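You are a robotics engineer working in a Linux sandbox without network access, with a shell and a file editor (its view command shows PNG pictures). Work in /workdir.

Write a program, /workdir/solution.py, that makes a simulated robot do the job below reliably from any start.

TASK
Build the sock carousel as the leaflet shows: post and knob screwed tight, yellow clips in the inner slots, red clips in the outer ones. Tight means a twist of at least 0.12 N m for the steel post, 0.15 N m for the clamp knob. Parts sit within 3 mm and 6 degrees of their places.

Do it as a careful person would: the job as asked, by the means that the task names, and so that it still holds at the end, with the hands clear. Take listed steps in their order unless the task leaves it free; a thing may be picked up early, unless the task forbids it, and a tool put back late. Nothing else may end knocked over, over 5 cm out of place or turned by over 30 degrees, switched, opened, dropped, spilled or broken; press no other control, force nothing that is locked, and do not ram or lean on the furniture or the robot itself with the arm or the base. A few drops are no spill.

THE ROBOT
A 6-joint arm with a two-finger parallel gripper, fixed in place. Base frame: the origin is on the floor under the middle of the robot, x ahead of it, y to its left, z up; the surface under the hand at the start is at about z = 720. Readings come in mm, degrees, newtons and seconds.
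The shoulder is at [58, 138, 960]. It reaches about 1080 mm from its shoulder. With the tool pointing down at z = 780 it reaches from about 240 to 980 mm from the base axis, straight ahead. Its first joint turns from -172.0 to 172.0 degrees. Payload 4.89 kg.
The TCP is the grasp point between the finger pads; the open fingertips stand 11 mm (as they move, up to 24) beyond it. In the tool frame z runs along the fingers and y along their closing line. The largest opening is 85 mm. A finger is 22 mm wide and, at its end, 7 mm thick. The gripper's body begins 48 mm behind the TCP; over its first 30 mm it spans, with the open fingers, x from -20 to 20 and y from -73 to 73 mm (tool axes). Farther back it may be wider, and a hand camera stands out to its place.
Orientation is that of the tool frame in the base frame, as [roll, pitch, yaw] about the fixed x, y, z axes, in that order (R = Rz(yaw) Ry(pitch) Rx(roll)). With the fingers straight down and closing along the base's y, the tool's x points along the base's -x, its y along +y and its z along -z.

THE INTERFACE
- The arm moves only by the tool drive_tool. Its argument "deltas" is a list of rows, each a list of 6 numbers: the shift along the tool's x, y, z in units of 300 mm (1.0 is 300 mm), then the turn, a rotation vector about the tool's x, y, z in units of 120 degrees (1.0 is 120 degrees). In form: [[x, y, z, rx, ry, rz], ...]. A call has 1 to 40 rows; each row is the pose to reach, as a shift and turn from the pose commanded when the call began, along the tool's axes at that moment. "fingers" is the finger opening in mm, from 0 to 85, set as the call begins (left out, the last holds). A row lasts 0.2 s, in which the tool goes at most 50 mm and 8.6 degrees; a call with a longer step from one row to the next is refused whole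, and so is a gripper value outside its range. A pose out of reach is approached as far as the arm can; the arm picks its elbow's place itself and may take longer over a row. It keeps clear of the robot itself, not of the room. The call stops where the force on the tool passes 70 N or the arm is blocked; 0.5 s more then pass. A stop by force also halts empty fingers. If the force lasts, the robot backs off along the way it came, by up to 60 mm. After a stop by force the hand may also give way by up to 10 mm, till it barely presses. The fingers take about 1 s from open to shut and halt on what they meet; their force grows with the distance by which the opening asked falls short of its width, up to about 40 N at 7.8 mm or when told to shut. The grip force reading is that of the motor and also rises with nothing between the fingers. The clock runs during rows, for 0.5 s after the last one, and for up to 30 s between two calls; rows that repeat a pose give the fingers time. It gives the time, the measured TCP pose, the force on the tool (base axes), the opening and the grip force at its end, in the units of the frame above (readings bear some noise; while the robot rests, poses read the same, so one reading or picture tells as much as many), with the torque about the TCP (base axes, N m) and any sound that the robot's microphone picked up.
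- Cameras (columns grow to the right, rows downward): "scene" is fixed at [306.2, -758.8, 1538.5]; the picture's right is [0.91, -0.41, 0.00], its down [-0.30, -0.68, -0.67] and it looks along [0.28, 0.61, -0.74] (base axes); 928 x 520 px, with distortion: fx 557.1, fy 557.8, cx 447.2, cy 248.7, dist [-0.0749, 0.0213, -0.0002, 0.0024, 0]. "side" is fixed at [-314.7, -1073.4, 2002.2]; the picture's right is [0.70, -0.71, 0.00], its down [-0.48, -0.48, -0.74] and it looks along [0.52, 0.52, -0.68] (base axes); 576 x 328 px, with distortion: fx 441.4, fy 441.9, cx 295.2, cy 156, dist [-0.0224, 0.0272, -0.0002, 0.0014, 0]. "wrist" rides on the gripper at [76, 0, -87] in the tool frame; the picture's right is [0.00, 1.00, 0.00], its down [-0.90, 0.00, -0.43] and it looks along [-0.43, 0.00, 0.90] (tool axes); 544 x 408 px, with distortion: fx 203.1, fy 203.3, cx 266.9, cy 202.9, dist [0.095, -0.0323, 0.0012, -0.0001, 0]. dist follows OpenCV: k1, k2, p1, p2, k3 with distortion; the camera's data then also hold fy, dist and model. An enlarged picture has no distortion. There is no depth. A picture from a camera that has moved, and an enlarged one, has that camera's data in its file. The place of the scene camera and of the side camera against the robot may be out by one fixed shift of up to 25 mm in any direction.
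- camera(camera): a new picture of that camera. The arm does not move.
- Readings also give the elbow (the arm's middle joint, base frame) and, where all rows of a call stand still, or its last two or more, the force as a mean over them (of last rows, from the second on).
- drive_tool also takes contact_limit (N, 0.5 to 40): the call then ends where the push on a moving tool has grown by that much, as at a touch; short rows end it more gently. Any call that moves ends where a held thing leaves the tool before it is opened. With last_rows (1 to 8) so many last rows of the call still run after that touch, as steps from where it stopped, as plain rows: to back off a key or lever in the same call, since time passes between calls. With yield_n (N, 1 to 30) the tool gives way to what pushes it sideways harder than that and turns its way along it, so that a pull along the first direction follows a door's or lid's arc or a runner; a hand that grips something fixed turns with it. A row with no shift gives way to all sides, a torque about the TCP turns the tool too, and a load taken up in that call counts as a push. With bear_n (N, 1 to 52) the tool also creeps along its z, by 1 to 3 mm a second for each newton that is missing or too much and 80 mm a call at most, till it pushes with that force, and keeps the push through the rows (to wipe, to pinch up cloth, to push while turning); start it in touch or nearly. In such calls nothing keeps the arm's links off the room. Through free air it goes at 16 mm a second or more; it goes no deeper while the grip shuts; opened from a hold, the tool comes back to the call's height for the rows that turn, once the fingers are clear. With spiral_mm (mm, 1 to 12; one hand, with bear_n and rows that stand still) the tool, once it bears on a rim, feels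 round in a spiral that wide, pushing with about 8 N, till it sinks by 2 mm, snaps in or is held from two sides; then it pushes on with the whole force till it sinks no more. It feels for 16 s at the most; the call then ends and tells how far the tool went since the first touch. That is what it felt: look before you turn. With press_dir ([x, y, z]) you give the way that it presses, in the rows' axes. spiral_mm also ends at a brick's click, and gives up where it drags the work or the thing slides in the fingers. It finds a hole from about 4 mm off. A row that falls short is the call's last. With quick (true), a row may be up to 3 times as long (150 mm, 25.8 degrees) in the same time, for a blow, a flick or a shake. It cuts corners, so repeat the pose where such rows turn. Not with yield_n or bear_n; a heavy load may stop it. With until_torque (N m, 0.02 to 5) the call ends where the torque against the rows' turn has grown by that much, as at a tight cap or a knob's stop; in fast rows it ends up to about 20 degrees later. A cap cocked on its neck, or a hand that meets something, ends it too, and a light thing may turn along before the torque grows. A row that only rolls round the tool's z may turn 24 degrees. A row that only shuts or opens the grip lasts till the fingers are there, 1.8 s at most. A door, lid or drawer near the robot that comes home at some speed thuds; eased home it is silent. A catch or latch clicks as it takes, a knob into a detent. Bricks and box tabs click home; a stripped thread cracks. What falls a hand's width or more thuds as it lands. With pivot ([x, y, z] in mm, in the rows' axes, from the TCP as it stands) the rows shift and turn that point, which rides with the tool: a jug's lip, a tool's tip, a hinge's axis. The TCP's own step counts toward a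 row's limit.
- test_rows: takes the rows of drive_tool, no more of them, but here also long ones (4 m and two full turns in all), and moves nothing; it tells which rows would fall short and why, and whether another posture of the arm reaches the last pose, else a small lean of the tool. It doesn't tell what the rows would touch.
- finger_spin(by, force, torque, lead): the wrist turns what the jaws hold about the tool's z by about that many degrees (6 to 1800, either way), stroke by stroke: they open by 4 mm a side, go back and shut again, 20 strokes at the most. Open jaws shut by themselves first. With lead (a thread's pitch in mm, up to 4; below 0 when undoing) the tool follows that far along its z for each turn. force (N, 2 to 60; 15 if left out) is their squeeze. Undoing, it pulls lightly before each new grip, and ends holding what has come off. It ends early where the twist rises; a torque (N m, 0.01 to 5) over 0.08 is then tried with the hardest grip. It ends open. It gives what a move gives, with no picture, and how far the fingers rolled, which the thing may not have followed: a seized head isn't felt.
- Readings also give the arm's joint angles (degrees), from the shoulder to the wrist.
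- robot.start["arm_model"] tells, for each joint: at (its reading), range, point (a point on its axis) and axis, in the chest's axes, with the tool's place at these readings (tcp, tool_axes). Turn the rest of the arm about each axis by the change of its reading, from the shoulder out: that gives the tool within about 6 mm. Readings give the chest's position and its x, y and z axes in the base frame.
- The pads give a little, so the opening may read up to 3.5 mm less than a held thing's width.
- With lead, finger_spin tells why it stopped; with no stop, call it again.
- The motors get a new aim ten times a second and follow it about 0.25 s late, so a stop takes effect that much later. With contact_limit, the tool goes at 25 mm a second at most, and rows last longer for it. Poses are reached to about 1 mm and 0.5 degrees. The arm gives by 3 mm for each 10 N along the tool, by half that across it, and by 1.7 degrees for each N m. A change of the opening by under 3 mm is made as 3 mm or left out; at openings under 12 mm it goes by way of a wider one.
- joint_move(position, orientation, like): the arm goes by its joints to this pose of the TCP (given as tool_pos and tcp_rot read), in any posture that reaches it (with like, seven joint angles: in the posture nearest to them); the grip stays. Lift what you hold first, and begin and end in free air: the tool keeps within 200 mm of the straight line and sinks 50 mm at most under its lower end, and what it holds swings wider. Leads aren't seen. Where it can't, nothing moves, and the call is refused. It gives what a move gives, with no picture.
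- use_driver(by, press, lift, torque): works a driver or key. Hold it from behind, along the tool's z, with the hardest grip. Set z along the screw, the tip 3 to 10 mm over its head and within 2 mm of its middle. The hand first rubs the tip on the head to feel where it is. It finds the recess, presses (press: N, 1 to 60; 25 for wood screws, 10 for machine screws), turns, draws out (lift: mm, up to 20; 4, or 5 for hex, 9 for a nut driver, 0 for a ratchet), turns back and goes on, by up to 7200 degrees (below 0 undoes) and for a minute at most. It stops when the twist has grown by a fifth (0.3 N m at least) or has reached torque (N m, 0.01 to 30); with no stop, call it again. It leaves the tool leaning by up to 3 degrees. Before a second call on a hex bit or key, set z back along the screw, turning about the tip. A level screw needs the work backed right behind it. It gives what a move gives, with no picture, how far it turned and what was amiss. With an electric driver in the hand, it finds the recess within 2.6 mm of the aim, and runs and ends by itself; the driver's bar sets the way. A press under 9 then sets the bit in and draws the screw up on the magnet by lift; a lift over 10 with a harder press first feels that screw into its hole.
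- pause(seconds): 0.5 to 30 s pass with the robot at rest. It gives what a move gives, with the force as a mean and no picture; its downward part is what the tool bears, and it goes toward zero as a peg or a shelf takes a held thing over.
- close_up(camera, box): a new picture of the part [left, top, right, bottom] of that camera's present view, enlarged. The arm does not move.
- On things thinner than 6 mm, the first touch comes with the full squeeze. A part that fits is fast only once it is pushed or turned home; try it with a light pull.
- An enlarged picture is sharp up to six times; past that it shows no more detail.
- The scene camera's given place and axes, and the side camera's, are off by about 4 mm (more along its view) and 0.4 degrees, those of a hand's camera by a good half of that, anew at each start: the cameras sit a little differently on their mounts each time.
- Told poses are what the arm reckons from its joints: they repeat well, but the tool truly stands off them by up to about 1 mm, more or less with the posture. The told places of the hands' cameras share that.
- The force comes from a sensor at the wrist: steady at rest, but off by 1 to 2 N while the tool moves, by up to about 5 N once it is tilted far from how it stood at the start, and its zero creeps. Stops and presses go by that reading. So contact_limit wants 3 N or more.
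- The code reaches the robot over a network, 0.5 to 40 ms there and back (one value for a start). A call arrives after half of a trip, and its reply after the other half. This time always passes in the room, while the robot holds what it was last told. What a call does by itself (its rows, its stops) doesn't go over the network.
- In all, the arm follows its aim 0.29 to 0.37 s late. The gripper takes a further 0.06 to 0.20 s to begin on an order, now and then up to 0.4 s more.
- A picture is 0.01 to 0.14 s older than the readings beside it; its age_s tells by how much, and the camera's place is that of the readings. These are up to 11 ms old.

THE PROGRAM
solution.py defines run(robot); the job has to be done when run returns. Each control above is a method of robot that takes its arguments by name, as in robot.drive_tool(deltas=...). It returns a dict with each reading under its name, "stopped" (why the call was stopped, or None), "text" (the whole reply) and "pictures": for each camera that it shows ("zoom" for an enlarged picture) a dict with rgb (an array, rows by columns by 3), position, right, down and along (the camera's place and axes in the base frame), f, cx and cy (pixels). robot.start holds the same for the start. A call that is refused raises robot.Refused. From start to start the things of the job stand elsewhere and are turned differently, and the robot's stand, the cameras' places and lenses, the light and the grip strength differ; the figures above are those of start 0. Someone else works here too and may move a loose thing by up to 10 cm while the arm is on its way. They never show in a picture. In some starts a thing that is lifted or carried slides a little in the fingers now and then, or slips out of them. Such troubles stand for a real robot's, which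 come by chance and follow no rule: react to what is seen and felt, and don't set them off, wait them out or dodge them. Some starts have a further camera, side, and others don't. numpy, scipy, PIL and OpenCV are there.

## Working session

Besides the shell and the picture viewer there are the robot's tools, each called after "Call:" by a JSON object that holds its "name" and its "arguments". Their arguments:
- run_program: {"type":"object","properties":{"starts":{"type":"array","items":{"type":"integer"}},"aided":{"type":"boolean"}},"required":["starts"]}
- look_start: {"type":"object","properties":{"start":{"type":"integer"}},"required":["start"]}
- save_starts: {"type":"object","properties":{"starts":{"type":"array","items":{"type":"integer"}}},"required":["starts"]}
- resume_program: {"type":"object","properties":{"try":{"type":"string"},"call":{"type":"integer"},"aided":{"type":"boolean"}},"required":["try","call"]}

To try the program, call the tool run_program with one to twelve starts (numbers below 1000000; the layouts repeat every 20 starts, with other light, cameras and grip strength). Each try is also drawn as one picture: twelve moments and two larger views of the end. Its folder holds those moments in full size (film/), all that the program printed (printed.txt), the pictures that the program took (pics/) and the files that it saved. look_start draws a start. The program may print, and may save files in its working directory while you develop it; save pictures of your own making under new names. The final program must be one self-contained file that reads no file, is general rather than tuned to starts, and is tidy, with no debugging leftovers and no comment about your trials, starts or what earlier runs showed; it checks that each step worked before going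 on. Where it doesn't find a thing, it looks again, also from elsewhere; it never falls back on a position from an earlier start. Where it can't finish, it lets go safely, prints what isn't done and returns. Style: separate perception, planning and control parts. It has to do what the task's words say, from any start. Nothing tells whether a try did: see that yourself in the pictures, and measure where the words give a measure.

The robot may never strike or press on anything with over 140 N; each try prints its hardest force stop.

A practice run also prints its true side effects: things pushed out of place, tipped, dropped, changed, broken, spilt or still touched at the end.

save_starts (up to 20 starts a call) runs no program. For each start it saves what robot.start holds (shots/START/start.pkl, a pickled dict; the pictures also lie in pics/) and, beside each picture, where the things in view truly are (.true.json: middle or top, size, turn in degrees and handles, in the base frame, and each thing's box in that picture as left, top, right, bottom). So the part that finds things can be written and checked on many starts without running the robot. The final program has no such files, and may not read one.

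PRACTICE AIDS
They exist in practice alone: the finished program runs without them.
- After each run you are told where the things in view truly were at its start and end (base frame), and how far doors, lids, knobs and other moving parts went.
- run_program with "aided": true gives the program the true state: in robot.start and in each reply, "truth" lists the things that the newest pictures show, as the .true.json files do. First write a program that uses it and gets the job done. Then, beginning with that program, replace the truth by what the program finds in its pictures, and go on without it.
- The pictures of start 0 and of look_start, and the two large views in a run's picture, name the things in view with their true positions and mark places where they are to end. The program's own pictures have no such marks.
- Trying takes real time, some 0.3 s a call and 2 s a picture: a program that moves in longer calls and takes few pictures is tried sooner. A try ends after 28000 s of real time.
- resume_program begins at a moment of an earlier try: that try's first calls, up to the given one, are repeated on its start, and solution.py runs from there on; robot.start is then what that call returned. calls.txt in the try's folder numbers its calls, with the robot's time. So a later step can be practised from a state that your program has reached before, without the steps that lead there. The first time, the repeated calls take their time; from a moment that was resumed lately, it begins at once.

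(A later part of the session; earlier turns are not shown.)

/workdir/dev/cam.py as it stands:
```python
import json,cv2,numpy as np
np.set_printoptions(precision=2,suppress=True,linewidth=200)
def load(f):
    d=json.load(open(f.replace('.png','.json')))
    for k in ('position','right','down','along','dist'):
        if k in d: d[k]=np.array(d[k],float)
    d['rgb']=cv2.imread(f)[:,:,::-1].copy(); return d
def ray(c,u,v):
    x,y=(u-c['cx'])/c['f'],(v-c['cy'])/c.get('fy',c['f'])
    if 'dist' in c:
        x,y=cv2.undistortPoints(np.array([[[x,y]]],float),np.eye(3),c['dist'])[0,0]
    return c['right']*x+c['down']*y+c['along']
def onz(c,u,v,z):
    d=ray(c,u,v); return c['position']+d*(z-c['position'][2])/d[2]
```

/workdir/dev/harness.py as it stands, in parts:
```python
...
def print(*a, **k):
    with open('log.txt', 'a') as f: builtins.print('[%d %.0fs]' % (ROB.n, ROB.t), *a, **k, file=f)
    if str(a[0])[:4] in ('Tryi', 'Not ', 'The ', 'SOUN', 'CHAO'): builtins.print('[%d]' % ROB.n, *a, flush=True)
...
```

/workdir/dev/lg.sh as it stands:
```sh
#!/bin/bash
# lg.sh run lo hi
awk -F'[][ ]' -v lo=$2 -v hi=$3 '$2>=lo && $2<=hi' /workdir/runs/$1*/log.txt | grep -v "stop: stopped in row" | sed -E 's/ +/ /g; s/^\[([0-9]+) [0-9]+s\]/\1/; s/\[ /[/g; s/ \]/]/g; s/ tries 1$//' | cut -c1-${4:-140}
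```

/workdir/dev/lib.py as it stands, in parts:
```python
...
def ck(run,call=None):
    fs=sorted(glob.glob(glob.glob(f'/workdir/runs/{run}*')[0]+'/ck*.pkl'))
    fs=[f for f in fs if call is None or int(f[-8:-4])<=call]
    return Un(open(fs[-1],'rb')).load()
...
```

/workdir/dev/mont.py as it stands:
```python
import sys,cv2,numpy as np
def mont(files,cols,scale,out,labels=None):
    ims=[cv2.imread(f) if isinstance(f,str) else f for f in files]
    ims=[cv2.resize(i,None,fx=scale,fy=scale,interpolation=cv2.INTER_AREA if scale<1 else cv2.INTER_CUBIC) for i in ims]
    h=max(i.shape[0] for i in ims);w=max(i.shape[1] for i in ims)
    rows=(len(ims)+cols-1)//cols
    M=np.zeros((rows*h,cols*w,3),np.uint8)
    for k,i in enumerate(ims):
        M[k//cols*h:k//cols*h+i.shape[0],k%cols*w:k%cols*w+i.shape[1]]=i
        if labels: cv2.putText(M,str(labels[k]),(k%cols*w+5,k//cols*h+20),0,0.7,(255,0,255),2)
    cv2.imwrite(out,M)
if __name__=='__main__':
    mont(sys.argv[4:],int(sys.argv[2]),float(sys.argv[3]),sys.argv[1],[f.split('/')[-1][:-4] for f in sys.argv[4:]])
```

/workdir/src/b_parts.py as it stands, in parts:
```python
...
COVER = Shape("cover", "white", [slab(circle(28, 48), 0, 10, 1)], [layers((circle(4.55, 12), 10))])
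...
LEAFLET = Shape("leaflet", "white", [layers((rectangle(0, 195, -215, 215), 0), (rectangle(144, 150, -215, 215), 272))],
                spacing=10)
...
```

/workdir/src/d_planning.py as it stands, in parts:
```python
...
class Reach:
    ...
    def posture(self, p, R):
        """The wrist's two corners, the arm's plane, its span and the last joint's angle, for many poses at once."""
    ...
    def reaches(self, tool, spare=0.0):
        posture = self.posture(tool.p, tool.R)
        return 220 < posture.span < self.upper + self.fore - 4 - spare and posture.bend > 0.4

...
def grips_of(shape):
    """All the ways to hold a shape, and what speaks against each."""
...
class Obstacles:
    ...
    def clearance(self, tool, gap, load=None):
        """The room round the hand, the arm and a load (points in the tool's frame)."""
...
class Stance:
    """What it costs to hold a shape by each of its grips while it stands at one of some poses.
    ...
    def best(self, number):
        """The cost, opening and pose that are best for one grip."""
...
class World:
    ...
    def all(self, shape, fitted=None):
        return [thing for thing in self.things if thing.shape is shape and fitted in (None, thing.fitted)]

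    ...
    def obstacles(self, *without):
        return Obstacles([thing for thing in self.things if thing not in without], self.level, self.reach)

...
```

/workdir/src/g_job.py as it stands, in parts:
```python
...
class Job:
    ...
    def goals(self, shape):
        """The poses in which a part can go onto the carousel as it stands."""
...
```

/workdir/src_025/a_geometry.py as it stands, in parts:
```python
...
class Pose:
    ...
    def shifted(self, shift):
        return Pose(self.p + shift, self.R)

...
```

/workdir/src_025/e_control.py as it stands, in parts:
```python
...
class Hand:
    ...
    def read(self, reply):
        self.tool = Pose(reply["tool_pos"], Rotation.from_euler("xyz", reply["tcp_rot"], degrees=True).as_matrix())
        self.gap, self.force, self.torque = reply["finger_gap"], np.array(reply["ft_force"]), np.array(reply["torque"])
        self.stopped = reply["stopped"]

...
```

```bash
cd /workdir && grep -h -E "TIGHTEN|GRIPFORCE" runs/026*/log.txt | awk '{printf "%s %s ", substr($3,1,1), $4} END{print ""}'; echo; dev/lg.sh 026_start81 325 348 150; echo; dev/lg.sh 026_start85 30 60 150 | head -14;  dev/lg.sh 026_start85 205 240 150
```

```text
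G 34.8 T 0.29 T 0.29 G 29.0 T 0.33 T 0.31 G 28.7 T 0.30 T 0.29 G 25.9 T 0.31 T 0.29 G 42.7 T 0.34 T 0.29 G 42.9 T 0.29 G 26.8 T 0.39 T 0.31 G 26.0 T 0.29 T 0.29 G 40.3 T 0.29 T 0.32 G 22.1 T 0.35 T 0.32 G 39.9 T 0.37 T 0.34 G 25.8 T 0.31 G 26.2 G 25.7 G 25.2 G 25.7 G 25.7 G 25.8 G 26.2 G 25.5 G 25.7 T 0.29 

325 find_turn True -0.3
325 STEP fit the yellow clip
325 route yellow clip [790.6 -286.6 788.7] yaw 82.1 tilt 0.1 None 0.1s
325 route yellow clip [741.1 -279.6 788.6] yaw 83.0 tilt 0.0 cost 8.0 at [0. 4. 30.] lean 10/10 j6 -27/-24 open 40 0.1s
327 loose yellow clip sup 0.95 n126 shift [0.1 0.1 -0.1] turn [0.2 -0.3 -0.9]
328 move err [-0.09 0.36 -0.38] F [1.4 0.8 1.6] gap 39.6
331 held yellow clip sup 0.81 n171 shift [1. -0. -0.3] turn [-1.5 -0.8 -0.2] tries 37
333 held yellow clip sup 0.78 n139 shift [-0.8 -0.1 0.5] turn [-0.2 0.3 0.1] tries 37
333 fitted arm sup 0.99 n433 shift [0.6 0.8 0.7] turn [-0.1 0.3 0.4]
335 move err [-0.51 -0.46 1.99] F [1.3 -0.4 4.5] gap 26.0
338 fitted yellow clip sup 0.97 n95 shift [0.6 0.4 0.2] turn [0.4 -1. 0.5]
338 STEP fit the yellow clip
338 route yellow clip [790.6 -286.6 788.7] yaw 82.1 tilt 0.1 None 0.0s
338 route yellow clip [840.4 -293.7 788.6] yaw -98.3 tilt 0.0 cost 12.9 at [0. 4. 30.] lean 10/10 j6 160/52 open 40 0.1s
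340 loose yellow clip sup 0.92 n127 shift [-0.6 0.1 0.3] turn [0.2 0.3 0.2]
341 move err [-0.32 -0.89 0.63] F [1.2 0.4 0.8] gap 40.8
344 held yellow clip sup 0.80 n170 shift [-0.9 1.2 -2.5] turn [-0.2 -0.1 -0.] tries 37
344 Trying again, since there is no clear way.
344 Trying again, since there is no clear way.
344 Trying again, since there is no clear way.
344 Trying again, since there is no clear way.
344 Trying again, since there is no clear way.
344 Trying again, since there is no clear way.
344 Trying again, since there is no clear way.
345 move err [0.1 -0.2 100.53] F [1.2 0. 1.1] gap 26.0
348 Not done: fit the yellow clip (4), fit the red clip (5), check the carousel (1)

32 stock True {'post': 1, 'hub': 1, 'arm': 5, 'cover': 1, 'knob': 1, 'yellow clip': 5, 'red clip': 5} 11.7s level 718.7
32 STEP fit the post
32 CARRY [906.56 -210.22 719.36] -> [780. -120. 718.72] over 0 foot
34 fitted foot sup 0.92 n171 shift [2.4 0.3 -0.2] turn [-0. 0. 0.]
35 move err [0.53 -0.35 0.46] F [-0.2 -0.1 1.] gap 21.6
38 move err [0.25 0.53 4.2] F [0. 0.8 -15.4] gap 7.6
39 move err [0. -1. 10.4] F [0.1 -0.1 -13.7] gap 7.6
43 carried to [780.14 -120.1 719.36]
43 route cover [986.6 -358.3 718.7] yaw 1.3 tilt 0.0 None 0.1s
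43 route knob [603.1 -189.4 718.8] yaw 33.1 tilt 0.0 cost 0.4 at [0. 0. 29.] lean 0/0 j6 6/0 open 47 0.1s
45 loose knob sup 0.90 n185 shift [-0.2 1.1 1.] turn [0.2 0.2 0.5]
47 anyhow knob sup 0.92 n358 shift [0. 0. 0.] turn [-0. -0.2 -0.] tries 22
49 move err [0.41 0.44 0.61] F [0.2 0. 0.9] gap 47.2
52 held knob sup 0.77 n185 shift [0.1 1.4 -0.5] turn [-0.5 -0.6 1.4] tries 37
205 held arm sup 0.97 n150 shift [-0.1 -0. -0.6] turn [-0.2 0.2 -0.1]
208 fitted arm sup 0.93 n273 shift [-0.4 0.7 -2.9] turn [-0.1 -0.9 -0.5]
208 STEP fit the cover
208 route cover [986.6 -358.3 718.7] yaw 1.3 tilt 0.0 None 0.1s
210 loose cover sup 0.96 n231 shift [0.5 0. -0.4] turn [-0.3 -0.3 0.]
210 route cover [987.1 -358.3 718.4] yaw 1.3 tilt 0.5 None 0.1s
210 route cover [987.1 -358.3 718.4] yaw 1.3 tilt 0.5 None 0.1s
210 route cover [987.1 -358.3 718.4] yaw 1.3 tilt 0.5 None 0.1s
210 Trying again, since no cover can be picked up.
234 find_turn True -0.1
234 stock True {'cover': 1, 'yellow clip': 5, 'red clip': 5, 'knob': 1} 5.3s level 718.7
234 route cover [986.7 -358.3 718.4] yaw 1.3 tilt 0.5 None 0.1s
236 loose cover sup 0.96 n231 shift [0.5 -0.1 -0.] turn [-0.1 0.1 0.]
236 route cover [987.3 -358.5 718.3] yaw 1.3 tilt 0.5 None 0.1s
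236 route cover [987.3 -358.5 718.3] yaw 1.3 tilt 0.5 None 0.1s
236 route cover [987.3 -358.5 718.3] yaw 1.3 tilt 0.5 None 0.1s
236 Trying again, since no cover can be picked up.
```

```bash
cd /workdir && dev/lg.sh 026_start91 0 400 150 | grep -v -E "held|move err|roll|stop:|fitted" | head -90
```

```text
0 STEP find the parts
24 stock False {'post': 1, 'hub': 1, 'arm': 5, 'cover': 1, 'knob': 1, 'yellow clip': 4, 'red clip': 5} 12.3s level 720.0
32 stock True {'post': 1, 'hub': 1, 'arm': 5, 'cover': 1, 'knob': 1, 'yellow clip': 5, 'red clip': 5} 12.2s level 719.2
32 STEP fit the post
32 CARRY [888.17 -156.4 719.64] -> [825. -75. 719.18] over 0 foot
43 carried to [825.12 -74.52 719.64]
43 route post [924.1 -614.2 725.] yaw 0.0 tilt 0.0 cost 14.0 at [-11. 3. 111.] lean 45/45 j6 155/54 open 36 0.1s
45 loose post's top sup 0.93 n140 shift [0.3 1.3 -0.1] turn [0. -0.3 -0.]
47 GRIPFORCE 25.8
49 WAIT shifted [2.78 -54.93 15.] lean 45
57 STEP screw the post tight
86 TIGHTEN 0.31 calls 6
88 STEP fit the hub
88 route hub [612.2 -160.5 718.7] yaw 75.5 tilt 0.1 cost 0.3 at [0. 0. 29.] lean 0/0 j6 -15/18 open 72 0.1s
90 loose hub sup 0.99 n466 shift [0. 0.1 0.4] turn [0.1 0.1 0.1]
102 find_turn True 0.1
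102 STEP fit the arm
102 route arm [725.6 -47.7 758.5] yaw 168.5 tilt 11.6 cost 4.3 at [32. 0. 11.] lean 7/5 j6 -5/37 open 38 1.4s
104 loose arm sup 0.98 n329 shift [-0.3 0.3 -1.4] turn [0. 1.2 0.2]
106 anyhow arm sup 0.98 n644 shift [-0. 0.3 -0.2] turn [0.8 -0.2 0.2] tries 17
111 WAIT shifted [39.81 6.35 5.] lean 5
120 STEP fit the arm
120 route arm [775.4 -275.5 757.] yaw 129.6 tilt 10.6 cost 3.0 at [32. 0. 11.] lean 6/5 j6 -159/0 open 38 0.0s
122 loose arm sup 0.96 n305 shift [0.6 1.4 -0.5] turn [0.4 -0.7 0.3]
124 anyhow arm sup 0.96 n555 shift [-0.1 0.1 -0.7] turn [0.3 0.4 -0.] tries 17
138 STEP fit the arm
138 route arm [899.6 108. 765.7] yaw -12.5 tilt 13.3 cost 2.1 at [29. 0. 11.] lean 2/15 j6 10/-72 open 38 0.0s
140 loose arm sup 0.98 n290 shift [1.1 0.7 -2.9] turn [-0.2 -0.1 -0.2]
142 anyhow arm sup 0.97 n547 shift [0.4 -0. -1.] turn [0.1 -0.5 -0.1] tries 17
156 STEP fit the arm
156 route arm [741.8 202.5 759.8] yaw -99.7 tilt 0.4 None 0.0s
156 route arm [571.9 74.4 756.7] yaw 50.4 tilt 1.8 cost 0.5 at [33. 0. 11.] lean 2/1 j6 -55/70 open 38 0.0s
158 loose arm sup 0.99 n309 shift [0.2 -0.8 -0.6] turn [-0.2 -0.1 0.1]
160 anyhow arm sup 0.98 n558 shift [-0. 0.2 -0.4] turn [0.5 0.1 -0.] tries 17
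174 STEP fit the arm
174 route arm [741.8 202.5 759.8] yaw -99.7 tilt 0.4 None 0.0s
174 route arm [741.8 202.5 759.8] yaw -99.7 tilt 0.4 None 0.0s
174 CARRY [825.2 -72.11 719.65] -> [675. -120. 719.18] over 0 post
178 GRIPFORCE 26.2
185 find_turn True -4.5
185 carried to [826.17 -71.78 719.65]
185 CARRY [826.17 -71.78 719.65] -> [675. -120. 719.18] over 0 post
189 GRIPFORCE 25.7
197 find_turn True -0.9
197 carried to [825.33 -71.87 719.65]
197 CARRY [825.33 -71.87 719.65] -> [675. -120. 719.18] over 0 post
201 GRIPFORCE 25.2
209 find_turn True -2.8
209 carried to [825.37 -71.18 719.65]
209 route arm [741.8 202.5 759.8] yaw -99.7 tilt 0.4 None 0.0s
209 route arm [741.8 202.5 759.8] yaw -99.7 tilt 0.4 None 0.0s
209 Trying again, since no arm can be picked up.
233 find_turn True 0.2
233 stock True {'arm': 1, 'cover': 1, 'knob': 1, 'yellow clip': 5, 'red clip': 5} 5.3s level 719.2
233 route arm [742.4 202.3 758.9] yaw -99.7 tilt 0.6 None 0.0s
233 route arm [742.4 202.3 758.9] yaw -99.7 tilt 0.6 None 0.0s
233 CARRY [825.37 -71.18 719.65] -> [675. -120. 719.18] over 0 post
237 GRIPFORCE 25.7
244 find_turn True -4.0
244 carried to [825.36 -70.64 719.65]
244 CARRY [825.36 -70.64 719.65] -> [675. -120. 719.18] over 0 post
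248 GRIPFORCE 25.7
256 find_turn True 0.1
256 carried to [824.71 -70.02 719.65]
256 CARRY [824.71 -70.02 719.65] -> [675. -120. 719.18] over 0 post
260 GRIPFORCE 25.8
268 find_turn True 2.2
268 carried to [823.16 -67.86 719.65]
268 route arm [742.4 202.3 758.9] yaw -99.7 tilt 0.6 None 0.0s
268 route arm [742.4 202.3 758.9] yaw -99.7 tilt 0.6 None 0.0s
268 Trying again, since no arm can be picked up.
292 find_turn True 0.2
292 stock True {'arm': 1, 'cover': 1, 'knob': 1, 'yellow clip': 5, 'red clip': 5} 5.1s level 719.2
292 route arm [742.1 202.6 759.1] yaw -99.7 tilt 0.6 None 0.0s
292 route arm [742.1 202.6 759.1] yaw -99.7 tilt 0.6 None 0.0s
292 CARRY [823.16 -67.86 719.65] -> [675. -120. 719.18] over 0 post
296 GRIPFORCE 26.2
304 find_turn True -1.3
304 carried to [823.03 -69.13 719.65]
304 CARRY [823.03 -69.13 719.65] -> [675. -120. 719.18] over 0 post
308 GRIPFORCE 25.5
316 find_turn True -2.0
316 carried to [822.88 -70.64 719.65]
316 CARRY [822.88 -70.64 719.65] -> [675. -120. 719.18] over 0 post
320 GRIPFORCE 25.7
328 find_turn True -0.1
328 carried to [822.79 -70.06 719.65]
328 route arm [742.1 202.6 759.1] yaw -99.7 tilt 0.6 cost 5.0 at [33. 0. 16.] lean 1/1 j6 103/156 open 38 0.1s
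330 loose arm sup 0.97 n310 shift [-0.4 0.8 0.6] turn [0.1 -0.6 0.]
332 anyhow arm sup 0.95 n569 shift [0.1 -0.1 -0.4] turn [-0.4 -0.5 0.] tries 17
```

```bash
cd /workdir && cat > /tmp/t3.py <<'E'
exec(open('/workdir/dev/lib.py').read())
job=ck('026_start81',344); w=job.world; m=job.mover; ob=w.obstacles(); t=job.hand.tool
print('held',m.held and m.held.shape.name,t.p,'lean',180-t.tilt)
for dz in range(0,260,20):
    p=t.shifted(dz*Z); print(dz,'%.1f/%.1f'%(ob.clearance(p,26),ob.clearance(p,26,m.load)),w.reach.reaches(p),end=' | ')
print()
job=ck('026_start85',208); w=job.world; th=w.all(COVER,False)[0]; ob=w.obstacles(th); G,dis=grips_of(COVER)
print(th.pose.p,w.reach.base,w.reach.upper+w.reach.fore,[(x.shape.name,x.pose.p.round(),round(x.pose.yaw)) for x in w.all(LEAFLET)])
st=Stance(COVER,[th.pose],ob); tg=Stance(COVER,job.goals(COVER),ob,22)
rows=[]
for n,g in enumerate(G):
    tool=th.pose@g.tool; sp=w.reach.posture(tool.p,tool.R).span
    rows.append((round(float(sp)),round(180-tool.tilt),round(tool.R[2,0],2),st.bound[n,0].round(1),round(ob.clearance(tool,56),1),g.tool.p.round(1).tolist(),st.best(n)[0] if st.bound[n,0]<np.inf else None))
rows.sort(key=lambda r:r[0])
for r in rows[:6]: print(r)
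print('with clearance'); 
for r in [r for r in rows if r[4]>0.5][:12]: print(r)
E
python3 /tmp/t3.py; dev/lg.sh 019_start45 0 2000 | grep "route cover"
```

```text
held yellow clip [ 843.7 -294.8  874.2] lean 10.599999999999966
0 16.3/16.0 True | 20 30.0/23.6 True | 40 30.0/22.7 True | 60 30.0/22.9 True | 80 30.0/26.5 True | 100 30.0/26.3 False | 120 30.0/26.2 False | 140 30.0/29.1 False | 160 30.0/30.0 False | 180 30.0/30.0 False | 200 30.0/30.0 False | 220 30.0/30.0 False | 240 30.0/30.0 False | 
[ 986.59 -358.27  718.74] [ 60.1    0.08 960.  ] 816.9490951617647 [('leaflet', array([1072.,  -31.,  719.]), 0)]
(745, 40, np.float64(-0.64), np.float64(4.4), np.float64(-3.2), [-11.5, 3.1, 19.2], inf)
(745, 40, np.float64(0.64), np.float64(6.5), np.float64(-3.2), [-11.5, 3.1, 19.2], inf)
(746, 40, np.float64(-0.64), np.float64(4.4), np.float64(-4.5), [-10.4, 2.8, 17.9], inf)
(746, 40, np.float64(0.64), np.float64(6.5), np.float64(-4.5), [-10.4, 2.8, 17.9], inf)
(747, 40, np.float64(-0.64), np.float64(4.4), np.float64(-3.2), [-10.3, 5.9, 19.2], inf)
(747, 40, np.float64(0.64), np.float64(inf), np.float64(-3.2), [-10.3, 5.9, 19.2], None)
with clearance
(810, 24, np.float64(0.41), np.float64(inf), np.float64(1.0), [-2.3, -0.6, 23.7], None)
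(810, 24, np.float64(-0.41), np.float64(inf), np.float64(1.0), [-2.3, -0.6, 23.7], None)
(821, 16, np.float64(0.28), np.float64(inf), np.float64(2.5), [0.3, -0.1, 24.7], None)
(821, 16, np.float64(-0.28), np.float64(inf), np.float64(2.5), [0.3, -0.1, 24.7], None)
(822, 16, np.float64(0.28), np.float64(inf), np.float64(2.5), [0.3, -0.2, 24.7], None)
(822, 16, np.float64(-0.28), np.float64(inf), np.float64(2.5), [0.3, -0.2, 24.7], None)
(825, 16, np.float64(0.28), np.float64(inf), np.float64(2.5), [0.3, -0.0, 24.7], None)
(825, 16, np.float64(-0.28), np.float64(inf), np.float64(2.5), [0.3, 0.0, 24.7], None)
(826, 16, np.float64(0.28), np.float64(inf), np.float64(2.5), [0.2, -0.2, 24.7], None)
(826, 16, np.float64(-0.28), np.float64(inf), np.float64(2.5), [0.2, -0.2, 24.7], None)
(827, 24, np.float64(0.41), np.float64(inf), np.float64(1.0), [-2.0, -1.2, 23.7], None)
(827, 24, np.float64(-0.41), np.float64(inf), np.float64(1.0), [-2.0, -1.2, 23.7], None)
43 route cover [983.8 -358.1 719.2] yaw 0.0 tilt 0.3 cost 5.8 at [-2. 1. 24.] lean 24/24 j6 -14/-0 open 70 0.1s
222 route cover [765.2 435.7 718.9] yaw 29.9 tilt 0.3 cost 2.3 at [6. 0. 22.] lean 0/0 j6 -7/-0 open 70 3.0s
```

```bash
cd /workdir && ls && wc -l src/* && cat build.sh && cat src/a_geometry* src/b_parts*
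```

```text
__pycache__
build.sh
dev
exp
pics
runs
shots
solution.py
src
src_017
src_025
start0
   173 src/a_geometry.py
   166 src/b_parts.py
   448 src/c_perception.py
   514 src/d_planning.py
   175 src/e_control.py
   285 src/f_scout.py
   326 src/g_job.py
  2087 total
#!/bin/bash
# build.sh final | build.sh dev [resume.pkl] [stop-text] [experiment.py]
cd /workdir
if [ "$1" = final ]; then cat src/*.py > solution.py
else { cat src/*.py dev/harness.py; echo "RESUME='${2:+/workdir/$2}'; STOP='$3'; EXPERIMENT=None"; [ -n "$4" ] && cat "$4"; } > solution.py; fi
python3 -m py_compile solution.py && wc -l solution.py
"""Builds the sock carousel: post, hub, five arms, cover, knob, yellow clips, red clips.

Parts: geometry and part models, perception, planning, control, and the job itself.
Lengths are in mm, angles in degrees, forces in N.
"""
import collections
import contextlib
import functools
import itertools

import cv2
import numpy as np
from scipy import ndimage
from scipy.spatial import ConvexHull, cKDTree
from scipy.spatial.transform import Rotation

# ======================================================================================
# Geometry
# ======================================================================================
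X, Y, Z = np.eye(3)


def unit(v):
    return np.asarray(v, float) / max(np.linalg.norm(v), 1e-9)


def wrap(angle, period=360.0):
    return (angle + period / 2) % period - period / 2


def bearing(v):
    return float(np.degrees(np.arctan2(v[1], v[0])))


def heading(angle):
    return np.array([np.cos(np.radians(angle)), np.sin(np.radians(angle)), 0.0])


def angle_between(a, b):
    return float(np.degrees(np.arccos(np.clip(unit(a) @ unit(b), -1, 1))))


def rotation(vector):
    return cv2.Rodrigues(np.radians(np.asarray(vector, float)))[0]


def rotation_vector(matrix):
    return Rotation.from_matrix(matrix).as_rotvec(degrees=True)


class Pose:
    """A rigid transform."""

    def __init__(self, p=(0, 0, 0), R=None):
        self.p = np.array(p, float)
        self.R = np.eye(3) if R is None else np.array(R, float)

    def __matmul__(self, other):
        return Pose(self.R @ other.p + self.p, self.R @ other.R)

    def __call__(self, points):
        return np.asarray(points, float) @ self.R.T + self.p

    def inv(self):
        return Pose(-self.R.T @ self.p, self.R.T)

    def shifted(self, shift):
        return Pose(self.p + shift, self.R)

    def turned(self, vector, about=None):
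        """Turned by a rotation vector in the outer frame, about a point (its own origin by default)."""
        about, turn = self.p if about is None else np.asarray(about, float), rotation(vector)
        return Pose(about + turn @ (self.p - about), turn @ self.R)

    def towards(self, other, share):
        turn = rotation(share * rotation_vector(other.R @ self.R.T))
        return Pose(self.p + share * (other.p - self.p), turn @ self.R)

    def apart(self, other):
        """Distance and angle to another pose."""
        return np.linalg.norm(other.p - self.p), np.linalg.norm(rotation_vector(other.R @ self.R.T))

    @property
    def yaw(self):
        return bearing(self.R[:, 0])

    @property
    def tilt(self):
        return angle_between(self.R[:, 2], Z)


def upright(p, yaw=0.0):
    return Pose(p, rotation(yaw * Z))


def twist(q):
    return Pose(q[:3], rotation(q[3:6]))


def axes_from(z, y):
    """Right-handed axes with the given z and a y as near as can be to the given one."""
    z = unit(z)
    x = unit(np.cross(y, z))
    return np.column_stack([x, np.cross(z, x), z])


def pointing_down(yaw):
    """Tool axes with the fingers down and the hand camera looking towards the bearing yaw."""
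    return rotation(yaw * Z) @ np.diag([-1.0, 1.0, -1.0])


def circle(radius, count=32):
    a = np.linspace(0, 2 * np.pi, count, endpoint=False)
    return radius * np.column_stack([np.cos(a), np.sin(a)])


def rectangle(x0, x1, y0, y1):
    return np.array([[x0, y0], [x1, y0], [x1, y1], [x0, y1]], float)


def rounded(x0, x1, y0, y1, radius):
    a = np.radians([[180], [270], [0], [90]] + np.linspace(0, 90, 4))
    corners = rectangle(x0 + radius, x1 - radius, y0 + radius, y1 - radius)
    return (corners[:, None] + radius * np.stack([np.cos(a), np.sin(a)], -1)).reshape(-1, 2)


def layers(*levels):
    """The corners of a convex solid, from pairs of an outline and its height."""
    return np.vstack([np.column_stack([outline, np.full(len(outline), z)]) for outline, z in levels])


def box(x0, x1, y0, y1, z0, z1):
    return layers((rectangle(x0, x1, y0, y1), z0), (rectangle(x0, x1, y0, y1), z1))


def lathe(*profile, count=32):
    return layers(*[(circle(radius, count), z) for radius, z in profile])


def ramp(values, low, high):
    """0 at low, 1 at high, linear between."""
    return np.clip((values - low) / (high - low), 0, 1)


def surface(solid, spacing):
    """Points spread over the faces of a convex solid."""
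    points = [solid]
    for a, b, c in solid[ConvexHull(solid).simplices]:
        steps = int(2 * max(np.linalg.norm([b - a, c - a, c - b], axis=1)) / spacing) + 1
        u, v = np.mgrid[:steps + 1, :steps + 1].reshape(2, -1) / steps
        points.append((a + np.outer(u, b - a) + np.outer(v, c - a))[u + v < 1.0001])
    points = np.vstack(points)
    return points[np.unique(np.round(points / spacing), axis=0, return_index=True)[1]]


def box_distance(points, boxes):
    """The least distance from any of the points to any box (rows of low and high corners); below 0 inside."""
    if not len(points):
        return np.inf
    beyond = np.maximum(boxes[:, None, 0] - points, points - boxes[:, None, 1])
    return float((np.linalg.norm(np.maximum(beyond, 0), axis=2) + np.minimum(beyond.max(2), 0)).min())


def behind(eye, points, boxes):
    """Which points are hidden from an eye by any of the boxes."""
    crossings = (boxes[:, :, None] - eye) / (points - eye + 1e-6)
    enter, leave = crossings.min(1).max(2), crossings.max(1).min(2)
    return ((enter < leave) & (enter < 1) & (leave > 0)).any(0)


def segment_distance(points, a, b):
    share = np.clip((points - a) @ (b - a) / ((b - a) @ (b - a)), 0, 1)
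    return np.linalg.norm(points - a - np.outer(share, b - a), axis=1)


# ======================================================================================
# Models of the parts, the things around them, and the hand
# ======================================================================================
TABLE_HEIGHT = 720.0
THREAD_LEAD = 1.25
POST_SEAT, HUB_SEAT, COVER_SEAT, KNOB_SEAT = 24.0, 144.0, 186.0, 196.0     # above the foot's underside
SHAFT_LENGTH, POST_LENGTH = 120.0, 184.0
IN_STAND, IN_RACK = Pose(5 * Z), Pose(70 * Z)                               # how the post and the clips are laid out
RACK_TOP = 34.0                                                             # what is lower is hidden in the rack
INNER_SLOT, OUTER_SLOT = 67.0, 122.0                                        # along an arm, from its peg
POCKETS = [upright(18 * heading(72 * k) + 42 * Z, 72 * k) for k in range(5)]   # the arms' poses on the hub
CAROUSEL_RADIUS = 165.0
PALM = -47.0
HAND_CAMERA = Pose((76, 0, -87), axes_from((-0.4315, 0, 0.9021), (-0.9021, 0, -0.4315)))


def finger_tip(gap):
    """How far the fingertips stand beyond the TCP at this opening."""
    return np.sqrt(57.5 ** 2 - (gap / 2 - 5.7) ** 2) - 33


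def finger_boxes(gap):
    half, tip = gap / 2, finger_tip(gap)
    right = np.array([[(-11, half, tip - 8), (11, half + 7.5, tip)],
                      [(-11, half, tip - 40), (11, half + 13.5, tip - 7)],
                      [(-14, half + 2, tip - 58), (14, half + 24, tip - 38)],
                      [(-19, half + 12, tip - 70), (19, half + 33, tip - 44)]])
    left = right.copy()
    left[:, :, 1] = -right[:, ::-1, 1]
    return np.vstack([right, left])


BODY_BOXES = np.array([[(-20, -66, -95), (20, 66, PALM - 1)],
                       [(-40, -40, -150), (40, 40, -72)],
                       [(-57, -20, -128), (-38, 20, -84)],
                       [(30, -20, -128), (104, 20, -76)]], float)


def behind_hand(points, gap):
    """Which points (in the tool's frame) the hand hides from its own camera."""
    return behind(HAND_CAMERA.p, points, np.vstack([finger_boxes(gap), BODY_BOXES[:1]]) + [[-1.0], [1.0]])


class Shape:
    """A kind of thing: its colour, convex solids, the rims of its blind holes, and how it can rest.

    period is the turn about its own z that leaves it the same (0 for a round thing), trials the turns that
    look alike from afar; rests are rotation vectors from upright, the usual one first.
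    """

    def __init__(self, name, colour, solids, rims=(), period=0, trials=(0,), rests=((0, 0, 0),), spacing=4.0):
        self.name, self.colour, self.solids, self.rims = name, colour, solids, rims
        self.period, self.trials, self.spacing, self.is_round = period, trials, spacing, period < 90
        self.corners = np.vstack(solids)
        self.centre = (self.corners.min(0) + self.corners.max(0)) / 2
        self.radius = np.linalg.norm(self.corners - self.centre, axis=1).max()
        self.boxes = np.array([(solid.min(0), solid.max(0)) for solid in solids])
        self.rests = [self.resting(rotation(vector)) for vector in rests]

    def cloud(self):
        return np.vstack([surface(solid, self.spacing) for solid in self.solids])

    def resting(self, R):
        """Its pose with these axes when it lies on z = 0 with its middle over the origin."""
        middle = R @ self.centre
        return Pose((-middle[0], -middle[1], -(self.corners @ R[2]).min()), R)


def slab(outline, z0, z1, edge):
    """A convex outline drawn out from z0 to z1, with chamfers of the given size."""
    low, high = outline.min(0), outline.max(0)
    inner = (low + high) / 2 + (outline - (low + high) / 2) * (1 - 2 * edge / (high - low))
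    return layers((inner, z0), (outline, z0 + edge), (outline, z1 - edge), (inner, z1))


def arm_solids():
    def piece(*outline):
        return slab(np.array(outline, float), -10, 0, 0.4)

    end = rounded(130.65, 146, -12, 12, 5)[4:12]
    bar = np.array([(22, 5.65), (141, 5.65), (141, 12), (22, 12)])
    return [piece((-5, -6), (12, -6), (12, 6), (-5, 6)),
            piece((10, -6), (22, -12), (58.35, -12), (58.35, 12), (22, 12), (10, 6)),
            piece(*rectangle(75.65, 113.35, -12, 12)), piece((130.65, -12), *end, (130.65, 12)),
            piece(*bar), piece(*bar * (1, -1)),
            layers((rectangle(-5, 5, -5, 5), -9), (rectangle(-5, 5, -5, 5), -35), (rectangle(-4, 4, -4, 4), -36))]


def clip_shape(colour):
    head = slab(rounded(-12.9, 12.9, -8.9, 8.9, 2), 0, 12, 1.35)
    body = layers((rectangle(-8, 8, -5, 5), 1), (rectangle(-8, 8, -5, 5), -54), (rectangle(-4, 4, -5, 5), -64))
    shape = Shape(colour + " clip", colour, [head, body], period=180, trials=(0, 45, 90, 135),
                  rests=CLIP_RESTS + [(0, 0, 0), OVER])
    shape.rests.insert(0, IN_RACK)
    return shape


ON_SIDE, OVER, CLIP_RESTS = (90, 0, 0), (180, 0, 0), [(86.5, 0, 0), (0, 85, 0)]
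MIRROR = "mirror"       # no colour of its own
FOOT = Shape("foot", "teal", [lathe((72, 0), (72, 11), (70, 13), count=64), lathe((15, 12), (14, 24))])
POST = Shape("post", MIRROR, [lathe((11, 0), (11, SHAFT_LENGTH), count=24),
                              lathe((4, SHAFT_LENGTH), (4, POST_LENGTH - 1), (3, POST_LENGTH), count=16)],
             [layers((circle(11, 24), SHAFT_LENGTH))], rests=[ON_SIDE])
POST_TOP = Shape("post's top", "white", [lathe((11, SHAFT_LENGTH - 0.5), (11, SHAFT_LENGTH), count=24),
                                         POST.solids[1]])
POST_GLEAM = Shape("lying post's bright stripe", "grey", [solid * (0.72, 0.72, 1) for solid in POST.solids])
POST_TOP.rests, POST_GLEAM.rests = [Pose()], POST.rests
HUB = Shape("hub", "teal", [slab(circle(29, 48), 0, 32, 1)],
            [pocket(layers((rectangle(-5.35, 5.35, -5.35, 5.35), -10))) for pocket in POCKETS]
            + [layers((circle(4.55, 12), z)) for z in (0, 32)],
            period=72, trials=(0, 18, 36, 54), rests=[(0, 0, 0), OVER, ON_SIDE])
ARM = Shape("arm", "white", arm_solids(), period=360, trials=(0, 180),
            rests=[(0, 10.4, 0), OVER, ON_SIDE, (-90, 0, 0)])
COVER = Shape("cover", "white", [slab(circle(28, 48), 0, 10, 1)], [layers((circle(4.55, 12), 10))])
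KNOB = Shape("knob", "teal", [lathe((15.6, 4), (15.6, 17.5), (11, 20.5), (4, 22)), lathe((10, 0), (10, 4))]
             + [lathe((3.7, 3.5), (3.7, 17.2), count=10) + 13.5 * heading(36 * k) for k in range(10)],
             [layers((circle(4.2, 12), 0))], period=36, trials=(0, 18), rests=[(0, 0, 0), OVER, ON_SIDE])
YELLOW_CLIP, RED_CLIP = clip_shape("yellow"), clip_shape("red")
TRAY = Shape("tray", "wood", [box(-135, 135, -57, 57, 0, 4), box(-135, 135, 53, 61, 0, 30),
                              box(-135, 135, -61, -53, 0, 30)], period=180)
RACK = Shape("rack", "wood", [box(-125, 125, -22.5, 22.5, 0, 32)], period=180, spacing=6)
STAND = Shape("stand", "wood", [box(-35, 35, -35, 35, 0, 28)], period=90, spacing=6)
LEAFLET = Shape("leaflet", "white", [layers((rectangle(0, 195, -215, 215), 0), (rectangle(144, 150, -215, 215), 272))],
                spacing=10)
LEAFLET_SHADE = Shape("ground behind the leaflet", "white", [layers((rectangle(0, 1, -215, 215), 0),
                                                                    (rectangle(700, 701, -480, 480), 1))])
CROWN = Shape("room that the arms will take", "white", [lathe((CAROUSEL_RADIUS, 172), (CAROUSEL_RADIUS, COVER_SEAT))],
              spacing=8)
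PARTS = {POST: 1, HUB: 1, ARM: 5, COVER: 1, KNOB: 1, YELLOW_CLIP: 5, RED_CLIP: 5}      # in the leaflet's order
CLIP_SLOTS = {YELLOW_CLIP: INNER_SLOT, RED_CLIP: OUTER_SLOT}
FIXTURES = {TRAY: 1, RACK: 2, STAND: 1}


class Thing:
    """One thing in the room, where it is believed to be."""

    def __init__(self, shape, pose):
        self.shape, self.pose, self.fitted = shape, pose, False

    @property
    def middle(self):
        return self.pose(self.shape.centre)

    @property
    def top(self):
        return self.pose(self.shape.corners)[:, 2].max()

    @property
    def cloud(self):
        return self.pose(self.shape.cloud)

    @property
    def look(self):
        """The shape by which it is recognised from above."""
        return self.shape if self.shape is not POST else POST_TOP if self.pose.tilt < 30 else POST_GLEAM

    @property
    def marks(self):
        return self.pose(self.look.corners)

    def hides(self, eye, points):
        """Which points lie behind it, seen from an eye."""
        return behind(self.pose.inv()(eye), self.pose.inv()(points), self.shape.boxes)
```

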